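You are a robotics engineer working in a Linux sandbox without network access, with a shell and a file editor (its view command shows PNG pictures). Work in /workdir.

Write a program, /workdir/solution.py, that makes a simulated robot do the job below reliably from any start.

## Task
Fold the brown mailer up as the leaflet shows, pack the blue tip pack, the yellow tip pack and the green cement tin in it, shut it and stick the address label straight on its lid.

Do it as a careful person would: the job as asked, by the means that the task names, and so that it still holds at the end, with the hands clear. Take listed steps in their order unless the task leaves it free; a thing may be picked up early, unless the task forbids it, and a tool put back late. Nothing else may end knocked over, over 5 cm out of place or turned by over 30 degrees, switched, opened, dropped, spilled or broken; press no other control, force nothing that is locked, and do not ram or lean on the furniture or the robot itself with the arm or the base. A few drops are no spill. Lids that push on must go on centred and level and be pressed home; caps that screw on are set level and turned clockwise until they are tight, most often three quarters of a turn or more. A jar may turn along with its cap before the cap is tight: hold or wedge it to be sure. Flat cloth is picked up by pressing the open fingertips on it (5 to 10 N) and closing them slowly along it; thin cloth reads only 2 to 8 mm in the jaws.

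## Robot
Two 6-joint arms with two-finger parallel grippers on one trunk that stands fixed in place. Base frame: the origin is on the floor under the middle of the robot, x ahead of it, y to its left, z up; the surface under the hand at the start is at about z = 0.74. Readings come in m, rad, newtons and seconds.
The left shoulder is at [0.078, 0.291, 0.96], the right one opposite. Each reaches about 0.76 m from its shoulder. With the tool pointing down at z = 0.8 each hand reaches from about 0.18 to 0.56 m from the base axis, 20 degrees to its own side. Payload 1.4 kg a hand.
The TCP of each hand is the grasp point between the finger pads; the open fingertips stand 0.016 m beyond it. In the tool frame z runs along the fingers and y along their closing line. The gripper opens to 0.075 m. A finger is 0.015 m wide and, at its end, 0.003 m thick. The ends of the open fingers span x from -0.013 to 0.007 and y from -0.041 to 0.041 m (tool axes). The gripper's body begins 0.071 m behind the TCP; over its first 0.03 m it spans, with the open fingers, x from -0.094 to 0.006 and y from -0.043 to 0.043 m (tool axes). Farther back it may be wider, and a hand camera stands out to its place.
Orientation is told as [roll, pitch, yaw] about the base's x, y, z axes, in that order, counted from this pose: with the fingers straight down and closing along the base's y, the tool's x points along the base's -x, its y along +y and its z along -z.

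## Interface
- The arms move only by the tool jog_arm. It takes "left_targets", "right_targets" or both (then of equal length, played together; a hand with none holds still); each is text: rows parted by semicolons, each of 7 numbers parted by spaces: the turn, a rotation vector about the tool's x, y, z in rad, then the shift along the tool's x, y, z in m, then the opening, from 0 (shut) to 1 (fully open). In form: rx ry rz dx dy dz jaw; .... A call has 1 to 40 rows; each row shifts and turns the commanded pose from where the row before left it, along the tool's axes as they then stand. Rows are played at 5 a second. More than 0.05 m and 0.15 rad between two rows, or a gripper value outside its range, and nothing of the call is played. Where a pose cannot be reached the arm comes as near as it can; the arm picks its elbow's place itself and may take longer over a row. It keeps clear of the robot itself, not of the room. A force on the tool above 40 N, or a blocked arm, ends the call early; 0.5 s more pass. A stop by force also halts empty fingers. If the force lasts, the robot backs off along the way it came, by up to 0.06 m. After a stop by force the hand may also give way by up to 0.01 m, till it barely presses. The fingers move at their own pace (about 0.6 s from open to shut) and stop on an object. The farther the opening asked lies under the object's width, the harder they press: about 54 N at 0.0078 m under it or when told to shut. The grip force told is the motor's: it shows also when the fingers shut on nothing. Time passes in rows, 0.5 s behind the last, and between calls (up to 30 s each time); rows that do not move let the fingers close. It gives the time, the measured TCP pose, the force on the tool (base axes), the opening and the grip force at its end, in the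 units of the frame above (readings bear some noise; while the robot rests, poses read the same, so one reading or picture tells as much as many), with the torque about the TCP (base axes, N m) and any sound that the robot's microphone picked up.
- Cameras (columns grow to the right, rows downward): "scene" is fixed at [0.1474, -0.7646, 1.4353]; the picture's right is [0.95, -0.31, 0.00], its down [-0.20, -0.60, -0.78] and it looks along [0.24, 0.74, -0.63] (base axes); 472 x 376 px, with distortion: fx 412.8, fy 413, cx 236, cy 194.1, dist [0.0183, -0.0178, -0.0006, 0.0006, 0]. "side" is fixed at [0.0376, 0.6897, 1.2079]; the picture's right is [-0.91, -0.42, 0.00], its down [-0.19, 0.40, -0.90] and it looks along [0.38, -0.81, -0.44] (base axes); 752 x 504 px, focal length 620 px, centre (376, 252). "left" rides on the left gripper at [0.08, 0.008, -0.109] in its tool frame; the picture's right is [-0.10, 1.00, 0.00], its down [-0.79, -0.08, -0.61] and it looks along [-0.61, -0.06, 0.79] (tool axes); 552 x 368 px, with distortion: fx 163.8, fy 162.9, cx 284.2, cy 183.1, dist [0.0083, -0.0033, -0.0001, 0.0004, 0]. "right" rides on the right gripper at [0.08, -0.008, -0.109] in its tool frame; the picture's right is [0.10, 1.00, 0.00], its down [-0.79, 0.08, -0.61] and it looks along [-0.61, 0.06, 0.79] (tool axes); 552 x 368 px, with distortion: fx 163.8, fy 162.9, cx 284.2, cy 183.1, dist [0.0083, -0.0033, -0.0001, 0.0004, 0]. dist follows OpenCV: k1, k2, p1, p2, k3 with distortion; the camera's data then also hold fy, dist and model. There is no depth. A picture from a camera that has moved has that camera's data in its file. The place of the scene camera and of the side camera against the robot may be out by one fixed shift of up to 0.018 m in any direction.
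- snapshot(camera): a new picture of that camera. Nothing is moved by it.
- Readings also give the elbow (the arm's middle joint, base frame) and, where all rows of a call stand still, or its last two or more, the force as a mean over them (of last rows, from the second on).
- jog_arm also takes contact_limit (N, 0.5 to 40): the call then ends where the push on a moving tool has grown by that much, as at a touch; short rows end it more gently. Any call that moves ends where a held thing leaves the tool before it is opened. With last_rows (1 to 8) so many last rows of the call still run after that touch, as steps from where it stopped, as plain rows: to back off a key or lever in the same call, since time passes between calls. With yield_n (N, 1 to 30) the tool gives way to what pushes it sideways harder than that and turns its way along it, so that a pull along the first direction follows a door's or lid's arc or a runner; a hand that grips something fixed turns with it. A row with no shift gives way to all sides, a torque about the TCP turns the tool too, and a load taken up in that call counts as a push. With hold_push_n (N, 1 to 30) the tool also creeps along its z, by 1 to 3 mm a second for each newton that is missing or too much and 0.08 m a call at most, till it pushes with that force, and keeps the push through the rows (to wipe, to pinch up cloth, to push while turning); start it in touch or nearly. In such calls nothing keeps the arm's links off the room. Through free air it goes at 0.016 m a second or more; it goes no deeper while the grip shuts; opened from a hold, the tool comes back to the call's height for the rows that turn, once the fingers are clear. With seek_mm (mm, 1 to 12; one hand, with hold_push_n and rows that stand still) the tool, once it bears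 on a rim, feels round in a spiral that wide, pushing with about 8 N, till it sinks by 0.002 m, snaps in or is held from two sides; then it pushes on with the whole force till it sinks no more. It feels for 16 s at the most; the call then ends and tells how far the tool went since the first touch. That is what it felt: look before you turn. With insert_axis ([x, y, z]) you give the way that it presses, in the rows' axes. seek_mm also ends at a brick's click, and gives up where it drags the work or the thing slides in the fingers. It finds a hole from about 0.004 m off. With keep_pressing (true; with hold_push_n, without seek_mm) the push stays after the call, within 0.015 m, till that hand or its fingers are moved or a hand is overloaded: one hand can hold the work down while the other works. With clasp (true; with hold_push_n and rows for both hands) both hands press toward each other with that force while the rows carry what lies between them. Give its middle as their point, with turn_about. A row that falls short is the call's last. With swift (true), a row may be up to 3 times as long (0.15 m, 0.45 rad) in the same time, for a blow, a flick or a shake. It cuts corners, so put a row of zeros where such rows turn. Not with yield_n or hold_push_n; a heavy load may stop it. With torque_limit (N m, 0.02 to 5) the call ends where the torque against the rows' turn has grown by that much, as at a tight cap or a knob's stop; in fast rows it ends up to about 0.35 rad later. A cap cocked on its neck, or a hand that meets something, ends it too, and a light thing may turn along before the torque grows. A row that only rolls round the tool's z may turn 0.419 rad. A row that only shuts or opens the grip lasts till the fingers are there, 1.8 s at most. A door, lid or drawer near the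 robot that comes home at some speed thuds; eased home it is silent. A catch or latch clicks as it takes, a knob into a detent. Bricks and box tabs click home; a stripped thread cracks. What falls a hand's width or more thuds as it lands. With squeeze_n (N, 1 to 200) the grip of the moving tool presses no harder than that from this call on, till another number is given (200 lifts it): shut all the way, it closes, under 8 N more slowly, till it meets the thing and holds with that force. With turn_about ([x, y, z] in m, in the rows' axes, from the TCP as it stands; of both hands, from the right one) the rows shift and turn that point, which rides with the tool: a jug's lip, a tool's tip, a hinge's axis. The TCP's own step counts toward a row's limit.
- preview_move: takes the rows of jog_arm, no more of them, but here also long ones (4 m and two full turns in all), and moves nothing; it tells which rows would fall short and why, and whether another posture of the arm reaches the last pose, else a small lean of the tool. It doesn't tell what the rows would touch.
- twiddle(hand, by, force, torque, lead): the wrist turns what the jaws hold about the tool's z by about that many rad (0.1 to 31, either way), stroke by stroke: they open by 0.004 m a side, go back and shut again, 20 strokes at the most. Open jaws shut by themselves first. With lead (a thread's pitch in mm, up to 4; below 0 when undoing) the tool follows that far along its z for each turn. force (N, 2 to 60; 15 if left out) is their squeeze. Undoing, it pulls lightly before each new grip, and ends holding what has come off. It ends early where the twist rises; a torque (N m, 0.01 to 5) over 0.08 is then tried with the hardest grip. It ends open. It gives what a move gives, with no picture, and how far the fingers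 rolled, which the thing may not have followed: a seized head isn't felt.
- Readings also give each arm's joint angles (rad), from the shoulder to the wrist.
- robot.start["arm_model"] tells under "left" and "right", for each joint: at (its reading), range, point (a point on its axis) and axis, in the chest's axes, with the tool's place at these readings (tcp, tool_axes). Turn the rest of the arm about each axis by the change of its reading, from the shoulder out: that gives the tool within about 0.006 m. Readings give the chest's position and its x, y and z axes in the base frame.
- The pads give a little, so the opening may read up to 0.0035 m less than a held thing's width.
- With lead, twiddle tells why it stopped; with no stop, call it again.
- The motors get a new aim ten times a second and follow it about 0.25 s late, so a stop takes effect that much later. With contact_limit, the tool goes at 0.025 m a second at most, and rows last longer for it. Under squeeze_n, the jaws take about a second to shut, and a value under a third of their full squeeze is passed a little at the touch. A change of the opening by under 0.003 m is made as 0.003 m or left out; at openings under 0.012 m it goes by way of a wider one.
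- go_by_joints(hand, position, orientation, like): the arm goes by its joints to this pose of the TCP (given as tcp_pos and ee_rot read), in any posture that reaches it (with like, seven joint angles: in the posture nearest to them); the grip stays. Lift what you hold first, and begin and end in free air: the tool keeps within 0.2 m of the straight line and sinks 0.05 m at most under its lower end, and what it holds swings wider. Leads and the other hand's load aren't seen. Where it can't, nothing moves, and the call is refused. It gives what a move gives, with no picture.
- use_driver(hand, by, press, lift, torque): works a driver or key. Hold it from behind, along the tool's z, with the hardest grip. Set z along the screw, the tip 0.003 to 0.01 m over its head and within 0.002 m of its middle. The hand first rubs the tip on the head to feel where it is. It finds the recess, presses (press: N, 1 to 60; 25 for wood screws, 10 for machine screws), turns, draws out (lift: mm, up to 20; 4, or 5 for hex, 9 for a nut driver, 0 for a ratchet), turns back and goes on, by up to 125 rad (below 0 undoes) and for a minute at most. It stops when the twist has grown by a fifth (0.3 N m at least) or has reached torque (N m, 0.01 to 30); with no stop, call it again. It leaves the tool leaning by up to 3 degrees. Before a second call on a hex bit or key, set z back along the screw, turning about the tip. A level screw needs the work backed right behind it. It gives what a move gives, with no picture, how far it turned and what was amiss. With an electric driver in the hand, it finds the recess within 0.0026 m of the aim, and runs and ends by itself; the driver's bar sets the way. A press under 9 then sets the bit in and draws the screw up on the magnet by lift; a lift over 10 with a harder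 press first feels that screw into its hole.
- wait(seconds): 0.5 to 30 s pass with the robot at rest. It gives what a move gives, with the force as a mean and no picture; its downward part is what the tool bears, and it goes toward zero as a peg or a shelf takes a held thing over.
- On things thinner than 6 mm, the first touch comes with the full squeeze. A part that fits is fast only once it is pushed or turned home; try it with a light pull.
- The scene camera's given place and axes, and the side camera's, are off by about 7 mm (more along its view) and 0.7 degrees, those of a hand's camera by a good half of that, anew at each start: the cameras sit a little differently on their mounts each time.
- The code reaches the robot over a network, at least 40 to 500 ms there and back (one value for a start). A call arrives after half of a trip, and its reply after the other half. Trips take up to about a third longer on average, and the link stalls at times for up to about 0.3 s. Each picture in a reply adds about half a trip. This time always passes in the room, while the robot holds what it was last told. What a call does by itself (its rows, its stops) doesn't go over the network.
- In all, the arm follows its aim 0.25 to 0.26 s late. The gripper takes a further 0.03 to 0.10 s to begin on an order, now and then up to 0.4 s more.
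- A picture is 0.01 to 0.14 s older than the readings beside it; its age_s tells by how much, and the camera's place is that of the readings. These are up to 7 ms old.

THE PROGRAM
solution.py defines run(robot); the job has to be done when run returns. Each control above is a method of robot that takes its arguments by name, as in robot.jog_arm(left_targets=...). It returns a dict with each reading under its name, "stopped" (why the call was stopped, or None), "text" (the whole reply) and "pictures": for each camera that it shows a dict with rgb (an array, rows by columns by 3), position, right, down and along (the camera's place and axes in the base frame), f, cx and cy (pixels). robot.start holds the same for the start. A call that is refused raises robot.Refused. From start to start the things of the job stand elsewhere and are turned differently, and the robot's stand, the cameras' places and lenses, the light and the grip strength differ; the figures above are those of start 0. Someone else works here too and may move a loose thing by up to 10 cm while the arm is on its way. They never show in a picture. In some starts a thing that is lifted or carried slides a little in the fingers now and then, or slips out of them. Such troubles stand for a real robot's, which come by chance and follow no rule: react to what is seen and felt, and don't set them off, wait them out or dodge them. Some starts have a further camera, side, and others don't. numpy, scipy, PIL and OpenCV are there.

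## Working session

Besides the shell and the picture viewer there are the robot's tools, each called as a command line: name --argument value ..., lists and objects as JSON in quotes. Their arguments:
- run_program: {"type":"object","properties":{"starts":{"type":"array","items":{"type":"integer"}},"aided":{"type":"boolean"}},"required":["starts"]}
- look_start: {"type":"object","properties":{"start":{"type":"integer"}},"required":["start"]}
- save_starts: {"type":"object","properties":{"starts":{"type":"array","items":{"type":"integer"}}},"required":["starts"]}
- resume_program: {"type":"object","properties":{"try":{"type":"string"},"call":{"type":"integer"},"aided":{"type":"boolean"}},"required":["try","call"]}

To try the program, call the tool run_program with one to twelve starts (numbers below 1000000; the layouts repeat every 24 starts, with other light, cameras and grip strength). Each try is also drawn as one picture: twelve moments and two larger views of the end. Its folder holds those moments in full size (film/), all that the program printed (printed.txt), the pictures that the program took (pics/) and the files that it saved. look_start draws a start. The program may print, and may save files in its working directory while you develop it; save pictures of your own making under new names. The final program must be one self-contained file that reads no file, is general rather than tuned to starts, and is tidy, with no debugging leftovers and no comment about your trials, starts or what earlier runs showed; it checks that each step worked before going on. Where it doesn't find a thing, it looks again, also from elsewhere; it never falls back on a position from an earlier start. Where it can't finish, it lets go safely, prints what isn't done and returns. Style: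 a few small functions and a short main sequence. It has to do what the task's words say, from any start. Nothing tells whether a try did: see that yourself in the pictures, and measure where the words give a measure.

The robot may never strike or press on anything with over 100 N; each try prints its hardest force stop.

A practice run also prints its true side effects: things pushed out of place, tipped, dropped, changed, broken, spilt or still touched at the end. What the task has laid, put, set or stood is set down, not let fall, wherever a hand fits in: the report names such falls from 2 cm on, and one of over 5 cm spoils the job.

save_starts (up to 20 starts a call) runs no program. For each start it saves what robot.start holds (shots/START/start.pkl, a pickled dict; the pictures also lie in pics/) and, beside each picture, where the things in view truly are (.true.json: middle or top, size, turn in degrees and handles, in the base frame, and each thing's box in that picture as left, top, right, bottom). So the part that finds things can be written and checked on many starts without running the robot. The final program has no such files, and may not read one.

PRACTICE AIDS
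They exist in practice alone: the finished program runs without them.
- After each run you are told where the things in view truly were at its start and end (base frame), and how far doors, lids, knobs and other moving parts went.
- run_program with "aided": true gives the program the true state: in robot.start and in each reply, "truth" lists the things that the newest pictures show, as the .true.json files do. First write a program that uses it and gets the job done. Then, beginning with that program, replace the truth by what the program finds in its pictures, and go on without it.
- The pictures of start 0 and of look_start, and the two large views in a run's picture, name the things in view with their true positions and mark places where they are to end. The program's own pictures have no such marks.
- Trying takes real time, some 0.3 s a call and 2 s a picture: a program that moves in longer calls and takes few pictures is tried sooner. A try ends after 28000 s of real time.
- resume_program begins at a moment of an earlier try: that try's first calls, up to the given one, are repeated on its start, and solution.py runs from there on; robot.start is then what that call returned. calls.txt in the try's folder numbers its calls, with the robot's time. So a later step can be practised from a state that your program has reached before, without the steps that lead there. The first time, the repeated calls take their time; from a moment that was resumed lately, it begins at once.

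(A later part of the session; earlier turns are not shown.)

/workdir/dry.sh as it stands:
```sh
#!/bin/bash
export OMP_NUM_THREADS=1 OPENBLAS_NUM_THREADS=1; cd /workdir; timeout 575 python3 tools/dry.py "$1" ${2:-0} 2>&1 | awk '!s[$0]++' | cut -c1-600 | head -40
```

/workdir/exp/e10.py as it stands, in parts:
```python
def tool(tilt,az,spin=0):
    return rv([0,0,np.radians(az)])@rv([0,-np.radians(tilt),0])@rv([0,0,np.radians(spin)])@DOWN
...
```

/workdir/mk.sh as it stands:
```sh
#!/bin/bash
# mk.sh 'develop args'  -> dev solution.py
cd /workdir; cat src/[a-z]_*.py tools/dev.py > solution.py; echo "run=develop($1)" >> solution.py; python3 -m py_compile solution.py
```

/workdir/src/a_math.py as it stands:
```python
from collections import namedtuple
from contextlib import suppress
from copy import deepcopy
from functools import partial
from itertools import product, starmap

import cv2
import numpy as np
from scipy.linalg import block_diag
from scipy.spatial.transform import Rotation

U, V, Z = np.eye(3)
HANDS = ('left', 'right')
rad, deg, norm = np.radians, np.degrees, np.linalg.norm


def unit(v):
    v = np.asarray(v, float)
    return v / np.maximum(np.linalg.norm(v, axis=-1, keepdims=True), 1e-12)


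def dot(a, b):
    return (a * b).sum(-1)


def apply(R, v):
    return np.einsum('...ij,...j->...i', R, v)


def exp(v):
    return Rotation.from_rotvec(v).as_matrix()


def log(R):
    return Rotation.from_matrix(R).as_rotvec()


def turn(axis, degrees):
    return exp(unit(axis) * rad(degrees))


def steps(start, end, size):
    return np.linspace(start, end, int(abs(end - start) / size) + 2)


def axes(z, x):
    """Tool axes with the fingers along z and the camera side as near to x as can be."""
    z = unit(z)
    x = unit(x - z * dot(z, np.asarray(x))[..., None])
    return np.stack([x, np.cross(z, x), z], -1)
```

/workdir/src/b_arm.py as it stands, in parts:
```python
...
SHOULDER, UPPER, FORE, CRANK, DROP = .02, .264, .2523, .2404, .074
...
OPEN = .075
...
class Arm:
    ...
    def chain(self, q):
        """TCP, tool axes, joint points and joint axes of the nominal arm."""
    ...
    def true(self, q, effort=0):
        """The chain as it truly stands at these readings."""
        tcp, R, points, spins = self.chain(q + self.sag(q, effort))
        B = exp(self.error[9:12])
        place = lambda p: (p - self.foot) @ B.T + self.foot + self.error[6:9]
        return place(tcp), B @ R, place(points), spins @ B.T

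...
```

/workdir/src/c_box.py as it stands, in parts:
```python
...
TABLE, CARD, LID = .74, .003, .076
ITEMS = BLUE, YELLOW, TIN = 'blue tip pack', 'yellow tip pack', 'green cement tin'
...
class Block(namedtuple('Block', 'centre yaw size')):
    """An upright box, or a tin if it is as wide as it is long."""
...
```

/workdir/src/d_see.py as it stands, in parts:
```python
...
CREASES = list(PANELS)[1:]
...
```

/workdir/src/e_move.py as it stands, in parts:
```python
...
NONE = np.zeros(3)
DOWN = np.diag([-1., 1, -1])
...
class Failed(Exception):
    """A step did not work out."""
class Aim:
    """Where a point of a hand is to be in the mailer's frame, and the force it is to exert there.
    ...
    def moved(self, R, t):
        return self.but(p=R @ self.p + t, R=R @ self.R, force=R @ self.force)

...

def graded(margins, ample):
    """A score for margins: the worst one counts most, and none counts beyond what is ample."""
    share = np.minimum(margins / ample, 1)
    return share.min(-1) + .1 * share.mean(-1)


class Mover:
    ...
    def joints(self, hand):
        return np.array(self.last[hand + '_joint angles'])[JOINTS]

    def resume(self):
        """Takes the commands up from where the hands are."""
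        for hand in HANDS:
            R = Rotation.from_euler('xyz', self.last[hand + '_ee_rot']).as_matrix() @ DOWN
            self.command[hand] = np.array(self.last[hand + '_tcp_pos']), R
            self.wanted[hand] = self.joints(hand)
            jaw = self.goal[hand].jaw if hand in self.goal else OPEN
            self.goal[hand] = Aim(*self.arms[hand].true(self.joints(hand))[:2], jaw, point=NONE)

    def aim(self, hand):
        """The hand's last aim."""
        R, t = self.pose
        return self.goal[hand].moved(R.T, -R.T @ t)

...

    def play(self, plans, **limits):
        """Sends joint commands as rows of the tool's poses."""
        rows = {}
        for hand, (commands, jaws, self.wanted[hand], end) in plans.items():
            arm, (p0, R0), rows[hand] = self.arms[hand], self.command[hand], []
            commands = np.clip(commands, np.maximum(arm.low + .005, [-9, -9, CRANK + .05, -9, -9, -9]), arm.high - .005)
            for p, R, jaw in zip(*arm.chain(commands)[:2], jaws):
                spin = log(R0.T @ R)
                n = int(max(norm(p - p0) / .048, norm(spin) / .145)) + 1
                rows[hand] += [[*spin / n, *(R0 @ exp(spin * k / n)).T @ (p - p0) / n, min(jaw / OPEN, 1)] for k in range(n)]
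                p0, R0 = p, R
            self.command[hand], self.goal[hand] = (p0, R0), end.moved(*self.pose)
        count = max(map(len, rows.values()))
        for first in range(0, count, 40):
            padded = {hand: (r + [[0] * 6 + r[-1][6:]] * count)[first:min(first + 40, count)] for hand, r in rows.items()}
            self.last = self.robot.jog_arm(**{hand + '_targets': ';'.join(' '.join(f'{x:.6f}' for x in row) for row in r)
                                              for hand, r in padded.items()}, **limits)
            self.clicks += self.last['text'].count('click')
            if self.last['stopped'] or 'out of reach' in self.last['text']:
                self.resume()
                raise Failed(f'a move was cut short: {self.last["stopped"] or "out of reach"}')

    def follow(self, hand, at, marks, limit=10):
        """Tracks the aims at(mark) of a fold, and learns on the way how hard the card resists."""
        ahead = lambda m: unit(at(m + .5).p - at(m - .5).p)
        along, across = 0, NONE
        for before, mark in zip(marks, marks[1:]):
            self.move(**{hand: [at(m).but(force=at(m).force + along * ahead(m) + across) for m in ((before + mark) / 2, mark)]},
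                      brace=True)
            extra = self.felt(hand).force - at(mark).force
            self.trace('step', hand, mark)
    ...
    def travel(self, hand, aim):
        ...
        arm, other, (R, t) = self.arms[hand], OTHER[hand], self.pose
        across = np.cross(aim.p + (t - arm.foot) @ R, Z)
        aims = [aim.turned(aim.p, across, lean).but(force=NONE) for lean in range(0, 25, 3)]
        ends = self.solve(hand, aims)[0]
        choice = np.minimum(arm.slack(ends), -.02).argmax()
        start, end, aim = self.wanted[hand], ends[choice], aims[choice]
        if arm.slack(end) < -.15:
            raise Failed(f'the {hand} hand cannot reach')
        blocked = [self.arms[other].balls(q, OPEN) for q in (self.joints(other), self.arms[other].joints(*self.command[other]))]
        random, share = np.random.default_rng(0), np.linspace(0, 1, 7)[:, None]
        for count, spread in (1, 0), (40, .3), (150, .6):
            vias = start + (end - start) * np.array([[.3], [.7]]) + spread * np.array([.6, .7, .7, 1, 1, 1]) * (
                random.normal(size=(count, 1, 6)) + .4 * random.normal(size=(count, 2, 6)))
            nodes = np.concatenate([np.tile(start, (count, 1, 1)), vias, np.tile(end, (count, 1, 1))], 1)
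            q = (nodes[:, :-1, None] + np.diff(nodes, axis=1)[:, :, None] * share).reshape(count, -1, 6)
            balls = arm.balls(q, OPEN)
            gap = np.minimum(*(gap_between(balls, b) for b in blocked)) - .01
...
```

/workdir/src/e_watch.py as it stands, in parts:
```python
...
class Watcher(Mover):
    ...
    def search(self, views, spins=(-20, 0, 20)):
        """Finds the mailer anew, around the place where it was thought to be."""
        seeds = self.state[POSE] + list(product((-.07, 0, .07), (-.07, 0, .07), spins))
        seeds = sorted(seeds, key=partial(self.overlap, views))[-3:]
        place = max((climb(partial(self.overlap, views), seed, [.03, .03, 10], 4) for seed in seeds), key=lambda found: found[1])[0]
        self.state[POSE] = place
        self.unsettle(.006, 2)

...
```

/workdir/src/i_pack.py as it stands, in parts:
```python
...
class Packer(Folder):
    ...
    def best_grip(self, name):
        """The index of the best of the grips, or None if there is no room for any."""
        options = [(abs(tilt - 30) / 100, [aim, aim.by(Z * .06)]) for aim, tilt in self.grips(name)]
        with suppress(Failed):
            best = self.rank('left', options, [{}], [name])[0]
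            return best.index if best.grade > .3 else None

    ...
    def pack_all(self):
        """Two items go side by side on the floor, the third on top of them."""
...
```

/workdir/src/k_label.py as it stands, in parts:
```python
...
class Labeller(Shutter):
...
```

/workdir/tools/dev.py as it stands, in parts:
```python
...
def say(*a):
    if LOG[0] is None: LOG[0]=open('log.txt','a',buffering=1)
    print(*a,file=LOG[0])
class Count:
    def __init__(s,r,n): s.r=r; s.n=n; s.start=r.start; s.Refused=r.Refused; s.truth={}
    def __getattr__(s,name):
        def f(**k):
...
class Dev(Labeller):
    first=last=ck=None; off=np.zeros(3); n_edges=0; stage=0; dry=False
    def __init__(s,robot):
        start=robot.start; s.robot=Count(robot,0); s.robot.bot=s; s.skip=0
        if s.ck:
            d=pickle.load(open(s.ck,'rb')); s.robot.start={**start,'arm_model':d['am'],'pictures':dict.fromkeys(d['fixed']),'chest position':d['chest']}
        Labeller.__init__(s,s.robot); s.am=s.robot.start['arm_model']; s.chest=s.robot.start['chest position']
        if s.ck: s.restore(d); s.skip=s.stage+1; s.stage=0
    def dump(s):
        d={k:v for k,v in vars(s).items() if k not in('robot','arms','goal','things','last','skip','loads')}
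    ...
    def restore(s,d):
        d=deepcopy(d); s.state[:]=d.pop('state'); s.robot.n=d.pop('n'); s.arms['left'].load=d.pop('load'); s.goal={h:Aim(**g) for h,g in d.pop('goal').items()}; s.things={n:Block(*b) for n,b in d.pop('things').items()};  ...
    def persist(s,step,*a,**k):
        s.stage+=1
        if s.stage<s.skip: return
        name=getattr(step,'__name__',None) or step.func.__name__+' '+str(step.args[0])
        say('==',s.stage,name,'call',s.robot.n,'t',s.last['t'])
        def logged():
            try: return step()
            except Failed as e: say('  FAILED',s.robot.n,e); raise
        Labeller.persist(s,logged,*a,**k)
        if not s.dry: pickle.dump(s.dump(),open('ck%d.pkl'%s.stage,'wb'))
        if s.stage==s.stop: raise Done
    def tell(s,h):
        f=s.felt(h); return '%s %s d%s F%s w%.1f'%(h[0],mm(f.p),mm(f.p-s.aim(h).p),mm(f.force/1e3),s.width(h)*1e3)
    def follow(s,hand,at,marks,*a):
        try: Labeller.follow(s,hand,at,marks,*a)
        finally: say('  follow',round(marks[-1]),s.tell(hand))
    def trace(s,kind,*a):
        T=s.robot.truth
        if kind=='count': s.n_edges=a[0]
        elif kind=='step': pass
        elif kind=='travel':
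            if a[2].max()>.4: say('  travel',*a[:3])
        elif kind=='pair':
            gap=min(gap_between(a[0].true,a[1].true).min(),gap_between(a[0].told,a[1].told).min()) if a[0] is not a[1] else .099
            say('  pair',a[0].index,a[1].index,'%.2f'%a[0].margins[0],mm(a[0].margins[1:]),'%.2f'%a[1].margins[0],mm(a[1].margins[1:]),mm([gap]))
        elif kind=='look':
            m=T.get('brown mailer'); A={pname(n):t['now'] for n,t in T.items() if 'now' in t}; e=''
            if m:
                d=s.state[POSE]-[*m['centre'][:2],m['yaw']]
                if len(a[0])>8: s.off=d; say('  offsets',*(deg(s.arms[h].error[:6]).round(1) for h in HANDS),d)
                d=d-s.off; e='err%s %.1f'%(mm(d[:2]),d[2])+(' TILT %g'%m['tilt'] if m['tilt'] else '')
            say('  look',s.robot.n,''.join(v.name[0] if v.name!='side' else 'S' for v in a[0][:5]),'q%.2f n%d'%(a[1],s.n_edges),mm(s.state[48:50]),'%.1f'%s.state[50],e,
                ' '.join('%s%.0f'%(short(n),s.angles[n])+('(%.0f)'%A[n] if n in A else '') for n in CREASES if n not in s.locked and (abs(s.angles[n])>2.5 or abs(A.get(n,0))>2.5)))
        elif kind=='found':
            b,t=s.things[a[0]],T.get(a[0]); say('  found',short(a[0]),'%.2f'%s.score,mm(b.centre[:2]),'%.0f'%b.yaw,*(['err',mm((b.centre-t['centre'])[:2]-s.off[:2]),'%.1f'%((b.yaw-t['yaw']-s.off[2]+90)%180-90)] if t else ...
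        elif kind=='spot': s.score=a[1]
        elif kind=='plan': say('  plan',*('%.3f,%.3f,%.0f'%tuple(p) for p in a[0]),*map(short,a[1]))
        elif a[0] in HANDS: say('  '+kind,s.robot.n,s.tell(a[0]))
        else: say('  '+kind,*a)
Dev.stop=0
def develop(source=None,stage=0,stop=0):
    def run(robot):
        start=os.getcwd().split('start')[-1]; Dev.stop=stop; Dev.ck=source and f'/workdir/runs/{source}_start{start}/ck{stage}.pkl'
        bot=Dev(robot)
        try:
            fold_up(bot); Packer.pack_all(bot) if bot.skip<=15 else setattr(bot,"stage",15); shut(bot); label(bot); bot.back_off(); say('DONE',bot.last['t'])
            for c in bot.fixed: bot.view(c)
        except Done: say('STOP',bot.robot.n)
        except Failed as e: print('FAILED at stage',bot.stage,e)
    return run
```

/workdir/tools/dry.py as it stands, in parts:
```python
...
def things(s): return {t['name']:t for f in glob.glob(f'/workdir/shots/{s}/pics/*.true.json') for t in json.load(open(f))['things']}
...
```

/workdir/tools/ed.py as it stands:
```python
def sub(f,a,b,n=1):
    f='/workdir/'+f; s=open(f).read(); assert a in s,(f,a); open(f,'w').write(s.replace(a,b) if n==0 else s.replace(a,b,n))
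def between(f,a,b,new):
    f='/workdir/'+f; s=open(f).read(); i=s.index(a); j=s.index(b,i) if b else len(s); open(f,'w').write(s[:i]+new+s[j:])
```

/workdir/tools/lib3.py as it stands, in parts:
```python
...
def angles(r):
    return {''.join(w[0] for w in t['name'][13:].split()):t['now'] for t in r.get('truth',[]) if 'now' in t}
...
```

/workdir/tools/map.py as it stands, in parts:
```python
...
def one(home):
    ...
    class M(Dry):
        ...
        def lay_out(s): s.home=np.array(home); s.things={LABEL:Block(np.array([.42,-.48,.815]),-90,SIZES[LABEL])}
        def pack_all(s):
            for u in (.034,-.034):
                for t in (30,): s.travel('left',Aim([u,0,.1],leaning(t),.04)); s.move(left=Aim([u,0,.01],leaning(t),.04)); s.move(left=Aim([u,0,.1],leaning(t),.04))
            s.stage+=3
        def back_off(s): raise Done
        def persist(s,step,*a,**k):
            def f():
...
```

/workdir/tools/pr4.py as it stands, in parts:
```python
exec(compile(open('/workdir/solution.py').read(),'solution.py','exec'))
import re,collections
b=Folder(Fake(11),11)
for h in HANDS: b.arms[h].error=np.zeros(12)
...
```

run_program --starts '[11]' --aided true

```text
start 11: the program ran to its end; ended at 456 s after 282 calls; force stops 0; side effects: parcel is still touched; picture: runs/090_start11/film.png
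truly, at the start (base frame, m): brown mailer middle [0.421, -0.001, 0.741], turned -98.0 degrees; blue tip pack middle [0.369, 0.274, 0.749], turned -116.0 degrees; brown mailer inside top [0.425, -0.001, 0.743], turned -98.0 degrees; yellow tip pack middle [0.551, 0.285, 0.749], turned 166.0 degrees; green cement tin middle [0.632, 0.184, 0.748], turned 66.0 degrees; address label middle [0.54, -0.367, 0.815], turned -99.0 degrees; brown mailer right front ear middle [0.313, -0.107, 0.741], turned to -0.0 degrees (shut 90.0, open 0.0); brown mailer right outer wall middle [0.402, -0.135, 0.741], turned to -0.0 degrees (shut 90.0, open 0.0); brown mailer right wall top middle [0.396, -0.174, 0.741], turned to 0.0 degrees (shut 90.0, open 0.0); brown mailer right inner wall middle [0.391, -0.213, 0.741], turned to 0.0 degrees (shut 90.0, open 0.0); brown mailer front wall middle [0.329, 0.012, 0.741], turned to -0.0 degrees (shut 90.0, open 0.0); brown mailer right back ear middle [0.495, -0.133, 0.741], turned to 0.0 degrees (shut 90.0, open 0.0); brown mailer back wall middle [0.513, -0.014, 0.741], turned to -0.0 degrees (shut 90.0, open 0.0); brown mailer left front ear middle [0.347, 0.131, 0.741], turned to -0.0 degrees (shut 90.0, open 0.0); brown mailer right lid wing middle [0.587, -0.139, 0.741], turned to 0.0 degrees (shut 90.0, open 0.0); brown mailer left outer wall middle [0.439, 0.133, 0.741], turned to -0.0 degrees (shut 90.0, open 0.0)
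truly, at the end (base frame, m): brown mailer middle [0.419, -0.032, 0.741], turned -90.0 degrees; blue tip pack middle [0.369, 0.274, 0.749], turned -116.0 degrees; brown mailer inside top [0.423, -0.032, 0.743], turned -90.0 degrees; yellow tip pack middle [0.551, 0.285, 0.749], turned 166.0 degrees; green cement tin middle [0.632, 0.184, 0.748], turned 66.0 degrees; address label middle [0.54, -0.367, 0.815], turned -99.0 degrees; brown mailer front wall middle [0.351, -0.031, 0.776], turned to 71.5 degrees (shut 90.0, open 0.0); brown mailer left inner wall middle [0.42, 0.144, 0.824], turned to 25.7 degrees (shut 90.0, open 0.0); brown mailer right front ear middle [0.374, -0.13, 0.783], turned to 81.5 degrees (shut 90.0, open 0.0); brown mailer right outer wall middle [0.418, -0.159, 0.764], turned to 38.1 degrees (shut 90.0, open 0.0); brown mailer back wall middle [0.512, -0.032, 0.741], turned to 0.0 degrees (shut 90.0, open 0.0); brown mailer right back ear middle [0.51, -0.127, 0.767], turned to 90.4 degrees (shut 90.0, open 0.0); brown mailer left wall top middle [0.42, 0.126, 0.79], turned to -0.6 degrees (shut 90.0, open 0.0); brown mailer right wall top middle [0.418, -0.19, 0.789], turned to -0.6 degrees (shut 90.0, open 0.0); brown mailer left front ear middle [0.376, 0.067, 0.783], turned to 81.5 degrees (shut 90.0, open 0.0); brown mailer left outer wall middle [0.42, 0.095, 0.765], turned to 38.9 degrees (shut 90.0, open 0.0)
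truly, parts that move: brown mailer right front ear turns from 90 (shut) to 0 (open) degrees: -0 at the start, -8.8 to 156.6 on the way, 81.5 at the end; brown mailer right outer wall turns from 90 (shut) to 0 (open) degrees: -0 at the start, -0 to 84.1 on the way, 38.1 at the end; brown mailer right wall top turns from 90 (shut) to 0 (open) degrees: 0 at the start, -3.2 to 13.6 on the way, -0.6 at the end; brown mailer right inner wall turns from 90 (shut) to 0 (open) degrees: 0 at the start, 0 to 66.7 on the way, 26.1 at the end; brown mailer front wall turns from 90 (shut) to 0 (open) degrees: -0 at the start, -0 to 139.1 on the way, 71.5 at the end; brown mailer right back ear turns from 90 (shut) to 0 (open) degrees: 0 at the start, 0 to 172 on the way, 90.4 at the end; brown mailer back wall turns from 90 (shut) to 0 (open) degrees: -0 at the start, -0 to -0 on the way, 0 at the end; brown mailer left front ear turns from 90 (shut) to 0 (open) degrees: -0 at the start, -7.7 to 156.5 on the way, 81.5 at the end
```

```bash
cd /workdir && cat runs/090_start11/log.txt
```

```text
== 1 calibrate call 0 t 0.0
  look 39 lrsSl q0.98 n4008 [413 -3] -98.2  
== 2 survey call 39 t 58.8
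  found al 0.75 [531 -370] -100 err [-9 -3] -0.8
  found btp 0.27 [362 271] 63 err [-7 -3] -0.8
  found ytp 0.32 [544 285] 166 err [-7 0] 0.3
  found gct 0.30 [625 178] 0 err [-7 -6] -66.0
== 3 lay_out call 51 t 58.8
  plan 0.410,-0.040,-90
  pair 0 1 0.64 [23 176 1000 62] 0.71 [23 177 1000 113] [91]
  look 53 l q0.98 n129 [412 -5] -98.3 err[-9 -4] -0.3 
  look 56 r q0.98 n186 [412 -3] -98.1 err[-9 -2] -0.1 
  look 64 lrs q0.98 n514 [411 -33] -91.4 err[-7 -2] -0.4 
  plan 0.410,-0.040,-90
== 4 stand_front call 64 t 87.8
  pair 0 126 0.81 [26 50 57 130] 0.99 [25 173 127 90] [40]
  look 67 l q0.99 n134 [410 -35] -91.7 err[-8 -4] -0.7 
  look 70 r q0.99 n137 [410 -33] -91.4 err[-8 -2] -0.4 
  floor 71 r [155 -85 1] d[2 -2 1] F[0 0 -3] w44.8
  seated 72 r [148 -82 1] d[0 1 1] F[-7 0 -11] w45.4
  pried 73 r [135 -82 36] d[0 1 0] F[-6 0 -2] w45.4
  look 77 lrs q0.98 n419 [410 -34] -91.4 err[-8 -3] -0.4 rfe17(16)
  pair 7 135 0.56 [21 25 41 208] 0.24 [21 178 13 98] [49]
  look 80 l q0.94 n133 [412 -33] -91.4 err[-6 -2] -0.4 rfe17(16)
  look 83 r q0.96 n140 [411 -32] -91.5 err[-7 -1] -0.5 rfe17(16)
  wedged 85 r [111 -124 3] d[6 -2 0] F[-4 3 0] w30.2
  follow 85 r [111 -58 69] d[7 5 3] F[-2 3 0] w30.2
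  pinch 92 r [112 -66 66] d[-3 -5 7] F[1 2 -5] w2.1
  look 96 lrs q0.95 n420 [412 -34] -90.9 err[-8 -3] 0.1 FR43(43)
  pair 5 184 0.20 [33 68 17 83] 0.68 [25 163 11 150] [45]
  look 100 l q1.00 n140 [411 -34] -91.0 err[-9 -3] -0.0 FR43(43)
  look 103 r q0.97 n137 [411 -31] -90.6 err[-9 0] 0.4 FR42(43)
  follow 148 r [70 -12 41] d[0 -7 6] F[-2 3 -5] w30.4
  over 112 r [70 -12 41] d[0 -7 6] F[-2 3 -5] w30.4
  look 117 lrs q0.99 n442 [411 -33] -90.8 err[-9 -2] 0.2 FR71(73) rfe0(-3)
== 5 turn_front_ear right call 117 t 181.8
  pair 9 58 0.32 [81 69 39 140] 0.66 [20 170 39 91] [52]
  look 120 l q0.99 n128 [412 -34] -90.8 err[-8 -3] 0.2 FR71(73) rfe0(-3)
  look 123 r q0.99 n123 [411 -33] -90.6 err[-9 -2] 0.4 FR71(73) rfe0(-3)
  pinch 124 r [127 -64 56] d[0 0 0] F[0 0 1] w2.1
  turned 125 r [67 -57 57] d[2 0 0] F[0 0 0] w2.1
  look 129 lrs q0.98 n500 [412 -33] -90.8 err[-7 -2] 0.2 FR72(73) rfe82(82)
== 6 turn_front_ear left call 129 t 207.4
  pair 31 83 0.34 [83 73 39 111] 0.70 [20 172 16 57] [47]
  look 132 r q0.98 n130 [409 -33] -90.6 err[-10 -2] 0.4 FR72 rfe82(82)
  look 135 l q1.00 n129 [411 -34] -90.9 err[-8 -3] 0.1 FR72(73) rfe82(82)
  pinch 136 l [-125 -57 57] d[0 -1 0] F[0 0 0] w2.1
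  turned 137 l [-66 -57 57] d[-1 -1 -1] F[0 0 0] w2.1
  look 141 lrs q0.98 n504 [411 -34] -90.8 err[-8 -3] -0.8 FR72(74) lfe81(82) rfe82(82)
== 7 stand_back_ear left call 141 t 234.9
  pair 8 398 0.44 [27 204 34 69] 0.95 [24 276 60 53] [52]
  look 144 r q0.88 n162 [410 -32] -90.6 err[-9 -1] -0.6 FR73(74) lfe82(82) rfe82(82)
  look 147 l q0.99 n93 [411 -33] -90.7 err[-8 -2] -0.7 FR73 lfe82 rfe82
  floor 148 l [-154 86 1] d[-2 -1 1] F[0 0 -4] w45.0
  seated 149 l [-144 87 1] d[4 0 0] F[6 0 -10] w45.4
  pried 150 l [-122 87 46] d[9 0 4] F[5 1 -5] w45.4
  look 154 lrs q0.89 n431 [412 -33] -90.7 err[-7 -2] -0.7 FR73 lfe81 lbe24(25) rfe82
  pair 8 408 0.40 [32 205 47 61] 0.83 [21 275 55 39] [41]
  look 157 r q0.73 n149 [412 -34] -90.9 err[-7 -3] -0.9 FR72 lfe81 lbe24(25) rfe82(82)
  look 160 l q0.92 n126 [412 -33] -90.6 err[-7 -2] -0.6 FR73 lfe81 lbe23(25) rfe82
  follow 176 l [-54 88 9] d[1 1 3] F[0 0 -2] w30.0
  over 172 l [-54 88 9] d[1 1 3] F[0 0 -2] w30.0
  look 177 lrs q0.94 n455 [412 -33] -90.7 err[-7 -2] -0.7 FR72 lfe81 lbe90(91) rfe82(82)
== 8 stand_back_ear right call 177 t 289.7
  pair 2 147 0.64 [27 202 34 89] 0.88 [20 228 10 109] [43]
  look 180 l q0.98 n130 [410 -35] -90.7 err[-9 -4] -0.7 FR72(73) lfe81(82) lbe90(91) rfe82(82)
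  look 183 r q0.99 n106 [411 -33] -90.5 err[-8 -2] -0.5 FR72(73) lfe81(82) lbe90(91) rfe82
  floor 184 r [154 83 0] d[1 -4 0] F[0 0 -3] w45.0
  seated 185 r [147 84 0] d[0 -3 0] F[-6 0 -10] w45.4
  pried 186 r [112 85 37] d[-18 -2 -4] F[-3 0 -2] w45.0
  look 190 lrs q0.94 n351 [411 -34] -90.7 err[-8 -3] -0.7 FR73(73) lfe80(82) lbe91(91) rfe82 rbe37(39)
  pair 2 92 0.71 [33 202 47 74] 1.02 [22 135 11 108] [35]
  look 193 l q0.91 n179 [411 -34] -90.6 err[-8 -3] -0.6 FR72(73) lfe80(82) lbe91(91) rfe82 rbe37(39)
  look 196 r q0.97 n99 [411 -34] -90.7 err[-8 -3] -0.7 FR72(73) lfe80(82) lbe90(91) rfe82 rbe38(39)
  follow 176 r [57 85 8] d[1 -2 2] F[0 0 -1] w30.0
  over 207 r [57 85 8] d[1 -2 2] F[0 0 -1] w30.0
  look 212 lrs q0.98 n487 [411 -34] -90.7 err[-8 -3] -0.7 FR73(73) lfe80(82) lbe90(91) rfe83(82) rbe90(90)
== 9 start_side right call 212 t 345.4
  pair 16 153 0.94 [27 88 49 22] 1.00 [24 186 27 139] [66]
  look 216 l q0.97 n91 [410 -34] -90.9 err[-9 -2] -0.9 FR74(73) lfe80(82) lbe90(91) rfe82(82) rbe90(90)
  look 219 r q1.00 n149 [411 -33] -90.7 err[-8 -1] -0.7 FR74(73) lfe80(82) lbe89(91) rfe82(82) rbe90(90)
  floor 220 r [257 -27 0] d[2 -2 0] F[0 0 -3] w45.0
  seated 221 r [254 -27 1] d[4 -2 0] F[-7 0 -10] w45.4
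  pried 222 r [218 -26 66] d[0 -1 1] F[-5 0 -4] w45.4
  look 226 lrs q0.96 n363 [411 -35] -90.6 err[-8 -3] -0.6 FR74(73) lfe80(82) lbe90(91) rfe82(82) rbe90(90) ri18(19)
  pair 4 301 0.81 [34 92 41 19] 0.99 [24 185 28 139] [39]
  look 228 r q0.98 n192 [412 -33] -90.8 err[-7 -1] -0.8 FR74(73) lfe80(82) lbe89(91) rfe82(82) rbe90(90) ri18(19)
  follow 88 r [180 -1 65] d[5 -1 -2] F[-1 -1 1] w30.0
  pinch 235 r [176 4 68] d[5 -1 -3] F[0 -1 2] w2.1
  follow 88 r [107 4 131] d[6 -1 -7] F[-1 -3 6] w2.1
  look 245 lrs q0.97 n439 [411 -33] -90.8 err[-8 -1] -0.8 FR72(72) lfe80(82) lbe90(91) rfe82(82) rbe90(90) ro38(38) rt4(-1) ri20(26)
== 10 start_side left call 245 t 394.9
  pair 7 157 0.57 [26 139 49 40] 0.95 [25 188 18 143] [69]
  look 249 r q0.94 n86 [410 -32] -91.0 err[-9 0] -1.0 FR72(72) lfe80(82) lbe91(91) rfe82(82) rbe90(90) ro38(38) rt4(-1) ri20(26)
  look 252 l q0.99 n140 [411 -36] -90.8 err[-8 -4] -0.8 FR73(72) lfe80(82) lbe91(91) rfe82(82) rbe90(90) ro38(38) rt4 ri20
  floor 253 l [-255 -2 1] d[0 -2 1] F[0 0 -3] w45.0
  seated 254 l [-249 1 1] d[1 1 0] F[7 0 -10] w45.6
  pried 255 l [-211 0 67] d[7 0 0] F[4 0 -5] w45.4
  look 259 lrs q0.93 n367 [411 -34] -90.7 err[-8 -2] -0.7 FR73(72) lfe80(82) lbe90(91) li20(22) rfe82(82) rbe90(90) ro38(38) rt4 ri20
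  pair 7 232 0.31 [38 138 41 42] 0.35 [25 178 18 114] [49]
  look 262 r q0.97 n77 [412 -34] -90.8 err[-7 -2] -0.8 FR72(72) lfe80(82) lbe90 li21(22) rfe82(82) rbe90(90) ro38(38) rt4(-1) ri20
  look 265 l q0.95 n166 [412 -34] -90.7 err[-7 -2] -0.7 FR71(72) lfe80(82) lbe90 li19(22) rfe82(82) rbe90(90) ro38(38) rt4(-1) ri20
  follow 88 l [-177 0 66] d[-2 0 -1] F[1 0 0] w30.2
  pinch 272 l [-175 0 68] d[-4 0 0] F[1 0 0] w2.1
  follow 88 l [-103 0 134] d[-2 0 -2] F[2 0 1] w2.1
  look 282 lrs q0.94 n472 [411 -34] -90.6 err[-8 -2] -0.6 FR70(72) lfe80(82) lbe90 lo38(39) lt4(-1) li20(26) rfe82(82) rbe90(90) ro38(38) rt4(-1) ri20
STOP 282
```

```bash
cd /workdir && cat > /tmp/e.py <<'E'
from ed import *
sub('tools/dev.py',"                s.truth={}\n","                s.old=s.truth or s.old; s.truth={}\n")
sub('tools/dev.py',"s.Refused=r.Refused; s.truth={}","s.Refused=r.Refused; s.truth=s.old={}")
sub('tools/dev.py',"        T=s.robot.truth\n","        T=s.robot.old if kind=='look' and len(a[0])>8 else s.robot.truth\n")
sub('tools/dev.py',"if n not in s.locked and (abs(s.angles[n])>2.5 or abs(A.get(n,0))>2.5)))","if n not in s.locked and (abs(s.angles[n]-s.shown.get(n,0))>2.5 or abs(A.get(n,s.angles[n])-s.angles[n])>3.5 and n[-3:] not in('top','ner'))))\n            s.shown={n:s.angles[n] if abs(s.angles[n]-s.shown.get(n,0))>2.5 else s.shown.get(n,0) for n in CREASES}")
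sub('tools/dev.py',"n_edges=0;","n_edges=0; shown={};")
E
PYTHONPATH=tools python3 /tmp/e.py && ./mk.sh "source='090',stage=10"
```

```text
(no output)
```

resume_program --try "090_start11" --call 282 --aided true

```text
start 11: the program ran to its end; ended at 667 s after 130 calls; force stops 0; side effects: none; picture: runs/091_start11/film.png
truly, at the start (base frame, m): brown mailer middle [0.421, -0.001, 0.741], turned -98.0 degrees; blue tip pack middle [0.369, 0.274, 0.749], turned -116.0 degrees; brown mailer inside top [0.425, -0.001, 0.743], turned -98.0 degrees; yellow tip pack middle [0.551, 0.285, 0.749], turned 166.0 degrees; green cement tin middle [0.632, 0.184, 0.748], turned 66.0 degrees; address label middle [0.54, -0.367, 0.815], turned -99.0 degrees; brown mailer right front ear middle [0.313, -0.107, 0.741], turned to -0.0 degrees (shut 90.0, open 0.0); brown mailer right outer wall middle [0.402, -0.135, 0.741], turned to -0.0 degrees (shut 90.0, open 0.0); brown mailer right wall top middle [0.396, -0.174, 0.741], turned to 0.0 degrees (shut 90.0, open 0.0); brown mailer right inner wall middle [0.391, -0.213, 0.741], turned to 0.0 degrees (shut 90.0, open 0.0); brown mailer front wall middle [0.329, 0.012, 0.741], turned to -0.0 degrees (shut 90.0, open 0.0); brown mailer right back ear middle [0.495, -0.133, 0.741], turned to 0.0 degrees (shut 90.0, open 0.0); brown mailer back wall middle [0.513, -0.014, 0.741], turned to -0.0 degrees (shut 90.0, open 0.0); brown mailer left front ear middle [0.347, 0.131, 0.741], turned to -0.0 degrees (shut 90.0, open 0.0); brown mailer right lid wing middle [0.587, -0.139, 0.741], turned to 0.0 degrees (shut 90.0, open 0.0); brown mailer left outer wall middle [0.439, 0.133, 0.741],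 turned to -0.0 degrees (shut 90.0, open 0.0)
truly, at the end (base frame, m): brown mailer middle [0.388, -0.036, 0.756], turned -96.0 degrees; blue tip pack middle [0.356, 0.287, 0.749], turned -117.0 degrees; brown mailer inside top [0.392, -0.037, 0.757], turned -96.0 degrees; yellow tip pack middle [0.551, 0.285, 0.749], turned 166.0 degrees; green cement tin middle [0.632, 0.184, 0.748], turned 66.0 degrees; address label middle [0.54, -0.367, 0.815], turned -99.0 degrees; brown mailer left front ear middle [0.364, 0.07, 0.808], turned to 69.8 degrees (shut 90.0, open 0.0); brown mailer left outer wall middle [0.406, 0.092, 0.775], turned to 31.8 degrees (shut 90.0, open 0.0); brown mailer front wall middle [0.331, -0.031, 0.807], turned to 69.3 degrees (shut 90.0, open 0.0); brown mailer left wall top middle [0.415, 0.125, 0.795], turned to -0.6 degrees (shut 90.0, open 0.0); brown mailer left back ear middle [0.487, 0.049, 0.767], turned to 91.0 degrees (shut 90.0, open 0.0); brown mailer left inner wall middle [0.425, 0.147, 0.826], turned to 25.7 degrees (shut 90.0, open 0.0); brown mailer back wall middle [0.479, -0.045, 0.742], turned to 15.2 degrees (shut 90.0, open 0.0); brown mailer right front ear middle [0.346, -0.131, 0.808], turned to 81.3 degrees (shut 90.0, open 0.0); brown mailer right outer wall middle [0.381, -0.164, 0.777], turned to 36.6 degrees (shut 90.0, open 0.0); brown mailer right back ear middle [0.467, -0.148, 0.765], turned to 70.3 degrees (shut 90.0, open 0.0)
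truly, parts that move: brown mailer right front ear turns from 90 (shut) to 0 (open) degrees: -0 at the start, -8.8 to 156.6 on the way, 81.3 at the end; brown mailer right outer wall turns from 90 (shut) to 0 (open) degrees: -0 at the start, -0 to 88.3 on the way, 36.6 at the end; brown mailer right wall top turns from 90 (shut) to 0 (open) degrees: 0 at the start, -3.2 to 13.6 on the way, -1 at the end; brown mailer right inner wall turns from 90 (shut) to 0 (open) degrees: 0 at the start, 0 to 115 on the way, 49.6 at the end; brown mailer front wall turns from 90 (shut) to 0 (open) degrees: -0 at the start, -0 to 139.1 on the way, 69.3 at the end; brown mailer right back ear turns from 90 (shut) to 0 (open) degrees: 0 at the start, 0 to 172 on the way, 70.3 at the end; brown mailer back wall turns from 90 (shut) to 0 (open) degrees: -0 at the start, -0 to 86.6 on the way, 15.2 at the end; brown mailer left front ear turns from 90 (shut) to 0 (open) degrees: -0 at the start, -7.7 to 156.5 on the way, 69.8 at the end
Trying again, as a move was cut short: stopped in row 2 (right hand): the held thing left the tool; the commanded pose is now the measured one.
Trying again, as the mailer has moved.
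Trying again, as the mailer has moved.
FAILED at stage 11 the mailer has moved
```

```bash
cd /workdir && cat runs/091_start11/log.txt
```

```text
== 11 close_right call 282 t 456.0
  pair 5 0 0.57 [34 131 -6 114] 0.48 [237 123 125 235] [262]
  look 286 l q0.90 n125 [412 -33] -90.7 err[-7 -1] -0.7 FR70(72) lfe80(82) lbe90(91) lo38(39) lt4(-1) li21(26) rfe82 rbe89(90) ro39 rt4 ri20
  pinch 287 l [-92 92 25] d[3 2 1] F[0 0 0] w2.1
  swung 288 l [-91 18 42] d[4 -2 1] F[-1 1 -5] w2.1
  pair 3 0 0.44 [49 100 5 109] 0.95 [34 131 -6 146] [59]
  look 290 r q0.92 n97 [410 -39] -89.9 err[-9 -3] 0.1 BA42(41) lfe80(94)
  pinch 291 r [97 67 41] d[2 0 0] F[0 0 0] w2.1
  swung 293 r [95 19 36] d[0 -1 -1] F[0 -1 -5] w2.1
  look 295 ls q0.81 n181 [410 -39] -89.7 err[-8 -3] 0.3 BA86 ro36(36)
  pair 1 0 0.92 [89 152 14 163] 0.76 [35 84 -9 154] [39]
  look 297 l q0.98 n185 [411 -38] -89.9 err[-7 -2] 0.1 FR63
  on 298 l [-98 -34 74] d[4 3 1] F[0 -1 -4] w45.0
  both 299 l [-95 23 71] d[2 3 2] F[0 -1 -12] w45.0
  look 303 rsS q0.77 n372 [410 -39] -89.8 err[-8 -3] 0.2 FR83
  pair 5 0 0.66 [41 71 3 97] 0.91 [87 174 -4 160] [41]
  look 305 r q0.83 n142 [411 -39] -90.1 err[-7 -3] -0.1 ri23(26)
  NOTE 316 stopped in row 2 (right hand): the held thing left the tool; the commanded pose is now the measured one
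  follow 250 r [74 -12 74] d[0 0 0] F[0 0 0] w44.3
  FAILED 316 a move was cut short: stopped in row 2 (right hand): the held thing left the tool; the commanded pose is now the measured one
  look 324 lrsS q0.92 n746 [407 -20] -91.8 err[-7 -2] 0.2 FR72 BA42 lo31(32) rbe87(83) ro46(48) rt18(2) ri48(64)
  look 328 lrsS q0.93 n738 [407 -20] -91.9 err[-7 -2] 0.1 rbe85(83)
  found btp 0.16 [362 272] 64 err [-7 -2] -0.5
  found ytp 0.24 [546 283] 166 err [-5 -2] -0.3
  found gct 0.18 [627 177] 0 err [-5 -7] -66.0
  plan 0.410,-0.030,-90 btp
  pair 6 6 0.86 [45 58 34 90] 0.86 [45 58 34 90] [99]
  found btp 0.27 [363 271] 63 err [-6 -3] -0.9
  found btp 0.18 [350 285] 62 err [-6 -2] -0.6
  plan 0.410,-0.020,-90
  pair 2 0 0.27 [55 97 -16 99] 0.91 [95 64 67 50] [269]
  look 348 r q0.95 n138 [407 -21] -91.7 err[-7 -3] 0.3 rbe82(83)
  pinch 349 r [106 59 31] d[11 -8 -10] F[-1 0 4] w2.1
  swung 350 r [104 44 73] d[9 24 37] F[-4 7 -20] w2.5
  look 353 lsS q0.08 n333 [390 -28] -92.5 err[-13 2] -2.5 TILT 26 FR53 BA88(6) rbe82(93) ro47(30)
  pair 1 0 0.96 [89 113 6 164] 0.87 [35 60 -16 175] [35]
  look 357 lsS q0.07 n491 [463 -1] -63.5 err[60 29] 26.5 TILT 26 BA84(5) rbe82(93) ro48(30)
  FAILED 357 the mailer has moved
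  look 365 lrsS q0.16 n957 [408 -46] -96.1 err[17 -9] -1.1 TILT 19 FR62(72) BA-2 li24(26) rbe82(90) ro38(36) rt0(-1)
  look 369 lrsS q0.53 n969 [382 -40] -95.5 err[-9 -3] -0.5 TILT 19 FR74(72) BA1 lo37(32) rbe85(90) ro40(36)
  found btp 0.18 [349 285] 63 err [-7 -2] 0.4
  found ytp 0.30 [545 284] 166 err [-6 -1] 0.3
  found gct 0.23 [625 177] 0 err [-7 -7] -66.0
  plan 0.410,-0.020,-90
  pair 7 61 1.01 [30 95 -3 152] 0.88 [28 244 1 59] [31]
  look 382 lsS q0.35 n605 [372 -46] -96.5 err[-19 -9] -1.5 TILT 17 BA2(19) lfe82(76) lo46(32) li29(26) rbe90(90) ro43
  look 387 rsS q0.24 n457 [378 -37] -91.5 err[-10 -1] 3.5 FR77(72) BA3(15) lfe82(74) lo46(32) rbe90(80) ro37(36)
  FAILED 387 the mailer has moved
  look 395 lrsS q0.26 n962 [388 -41] -95.3 err[0 -5] 0.7 TILT 15 FR70(69) lfe82(70) lo38(32) rbe90(70) ro40(37)
  look 399 lrsS q0.44 n943 [383 -44] -95.0 err[-5 -8] 1.0 TILT 15 lfe82(70) lo34(32) rbe90(70) ro41(37) ri45(50)
  found btp 0.18 [349 284] 63 err [-7 -3] 0.1
  found ytp 0.30 [545 284] 167 err [-6 -1] 1.3
  found gct 0.24 [626 177] 0 err [-6 -7] -66.0
  plan 0.410,-0.020,-90
  pair 21 49 0.95 [28 75 -4 162] 0.66 [29 248 12 84] [11]
  look 412 lsS q0.25 n627 [386 -37] -102.0 err[-2 -1] -6.0 TILT 15 BA-1(15) lfe82(70) rbe89(70)
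  FAILED 412 the mailer has moved
```

View /workdir/runs/091_start11/film.png

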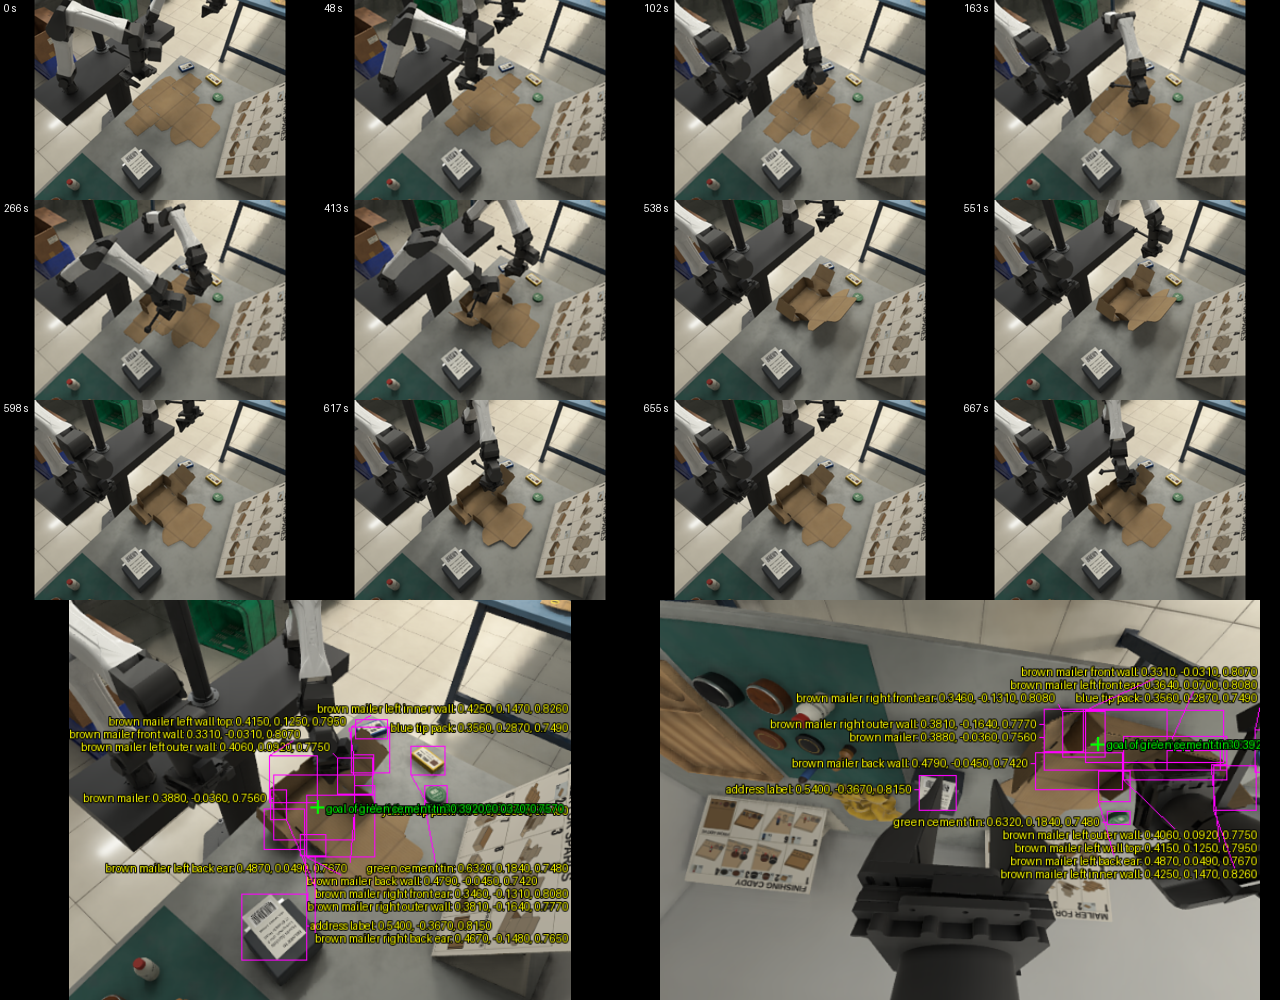

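```bash
cd /workdir && cat > /tmp/e.py <<'E'
from ed import *
between('src/e_move.py','    def play(self, plans','    def follow(','''    def play(self, plans, **limits):
        """Sends joint commands as poses of the tool."""
        ways = {}
        for hand, (commands, jaws, self.wanted[hand], end) in plans.items():
            arm, self.goal[hand] = self.arms[hand], end.moved(*self.pose)
            commands = np.clip(commands, np.maximum(arm.low + .005, [-9, -9, CRANK + .05, -9, -9, -9]), arm.high - .005)
            ways[hand] = list(zip(*arm.chain(commands)[:2], jaws))
        while ways:
            ways = self.send(ways, limits)

    def send(self, ways, limits):
        """Makes one call, and gives what is left of the ways. Card that slides out of the jaws only interrupts them."""
        ways = {hand: stepped(self.command[hand], way) for hand, way in ways.items()}
        count = max(map(len, ways.values()))
        ways = {hand: (way + way[-1:] * count)[:count] for hand, way in ways.items()}
        self.last = self.robot.jog_arm(**{hand + '_targets': ';'.join(map(row, way, way[1:41])) for hand, way in ways.items()}, **limits)
        self.clicks += self.last['text'].count('click')
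        trouble = self.last['stopped'] or ('out of reach' if 'out of reach' in self.last['text'] else '')
        slipped = re.search(r'row (\\d+).*left the tool', trouble)
        if slipped and not self.loads:
            rest = {hand: ways[hand][int(slipped[1]):] if hand in ways else [self.command[hand]] for hand in HANDS}
            self.command = {hand: self.measured(hand) for hand in HANDS}
            return rest
        if trouble:
            self.resume()
            raise Failed(f'a move was cut short: {trouble}')
        self.command.update({hand: way[:41][-1] for hand, way in ways.items()})
        return {hand: way[41:] for hand, way in ways.items() if count > 41}

''')
between('src/e_move.py','    def resume(self):','    def aim(self','''    def measured(self, hand):
        """The tool's pose as it is read, and the opening last asked for."""
        R = Rotation.from_euler('xyz', self.last[hand + '_ee_rot']).as_matrix() @ DOWN
        return np.array(self.last[hand + '_tcp_pos']), R, self.goal[hand].jaw if hand in self.goal else OPEN

    def resume(self):
        """Takes the commands up from where the hands are."""
        for hand in HANDS:
            self.command[hand], self.wanted[hand] = self.measured(hand), self.joints(hand)
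            self.goal[hand] = Aim(*self.arms[hand].true(self.joints(hand))[:2], self.command[hand][2], point=NONE)

''')
sub('src/e_move.py','def graded(','''def stepped(start, way):
    """The poses from a start along a way, each within one row of the one before."""
    poses = [start]
    for p, R, jaw in way:
        p0, R0, _ = poses[-1]
        spin = log(R0.T @ R)
        n = int(max(norm(p - p0) / .048, norm(spin) / .145)) + 1
        poses += [(p0 + (p - p0) * k, R0 @ exp(spin * k), jaw) for k in np.arange(1, n + 1) / n]
    return poses


def row(before, after):
    (p0, R0, _), (p, R, jaw) = before, after
    return ' '.join(f'{x:.6f}' for x in (*log(R0.T @ R), *(p - p0) @ R0, min(jaw / OPEN, 1)))


def graded(''')
sub('src/e_move.py','joints(*self.command[other])','joints(*self.command[other][:2])')
sub('src/a_math.py','from collections','import re\nfrom collections')
sub('tools/dev.py',"s.things={n:Block(*b) for n,b in d.pop('things').items()}; vars(s).update(d)","s.things={n:Block(*b) for n,b in d.pop('things').items()}; vars(s).update(d); s.command={h:(*c[:2],s.goal[h].jaw) for h,c in s.command.items()}")
sub('tools/dev.py','''Packer.pack_all(bot) if bot.skip<=15 else setattr(bot,"stage",15);''','''bot.pack_all();''')
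sub('tools/dev.py','''    def tell(s,h):''','''    def pack_all(s):
        if s.skip<=13: return Labeller.pack_all(s)
        for u,floor in (.034, CARD), (-.034, CARD), (0, .021):
            waiting=sorted([n for n in ITEMS if n in s.things] or ITEMS,key=lambda n:n in s.things and s.stage+1>=s.skip and (s.best_grip(n) is None,s.things[n].centre[0]))
            s.persist(partial(s.pack,waiting[0],u,floor),tries=5)
    def tell(s,h):''')
sub('tools/dev.py',"except Failed as e: print('FAILED at stage',bot.stage,e)","except Failed as e: print('FAILED at stage',bot.stage,e); say('GAVE UP')")
sub('tools/dev.py',"        Labeller.persist(s,logged,*a,**k)\n","        Labeller.persist(s,logged,*a,**{**k,**({'tries':s.tries} if s.tries else {})})\n")
sub('tools/dev.py',"def develop(source=None,stage=0,stop=0):\n","Dev.tries=0\ndef develop(source=None,stage=0,stop=0,tries=0):\n    Dev.tries=tries\n")
E
PYTHONPATH=tools python3 /tmp/e.py && ./mk.sh "source='090',stage=10,tries=1" && ./dry.sh '[11]'
```

```text
11 (27s) @19 lift 1 25 @20 lift 1 25 @21DONE
```

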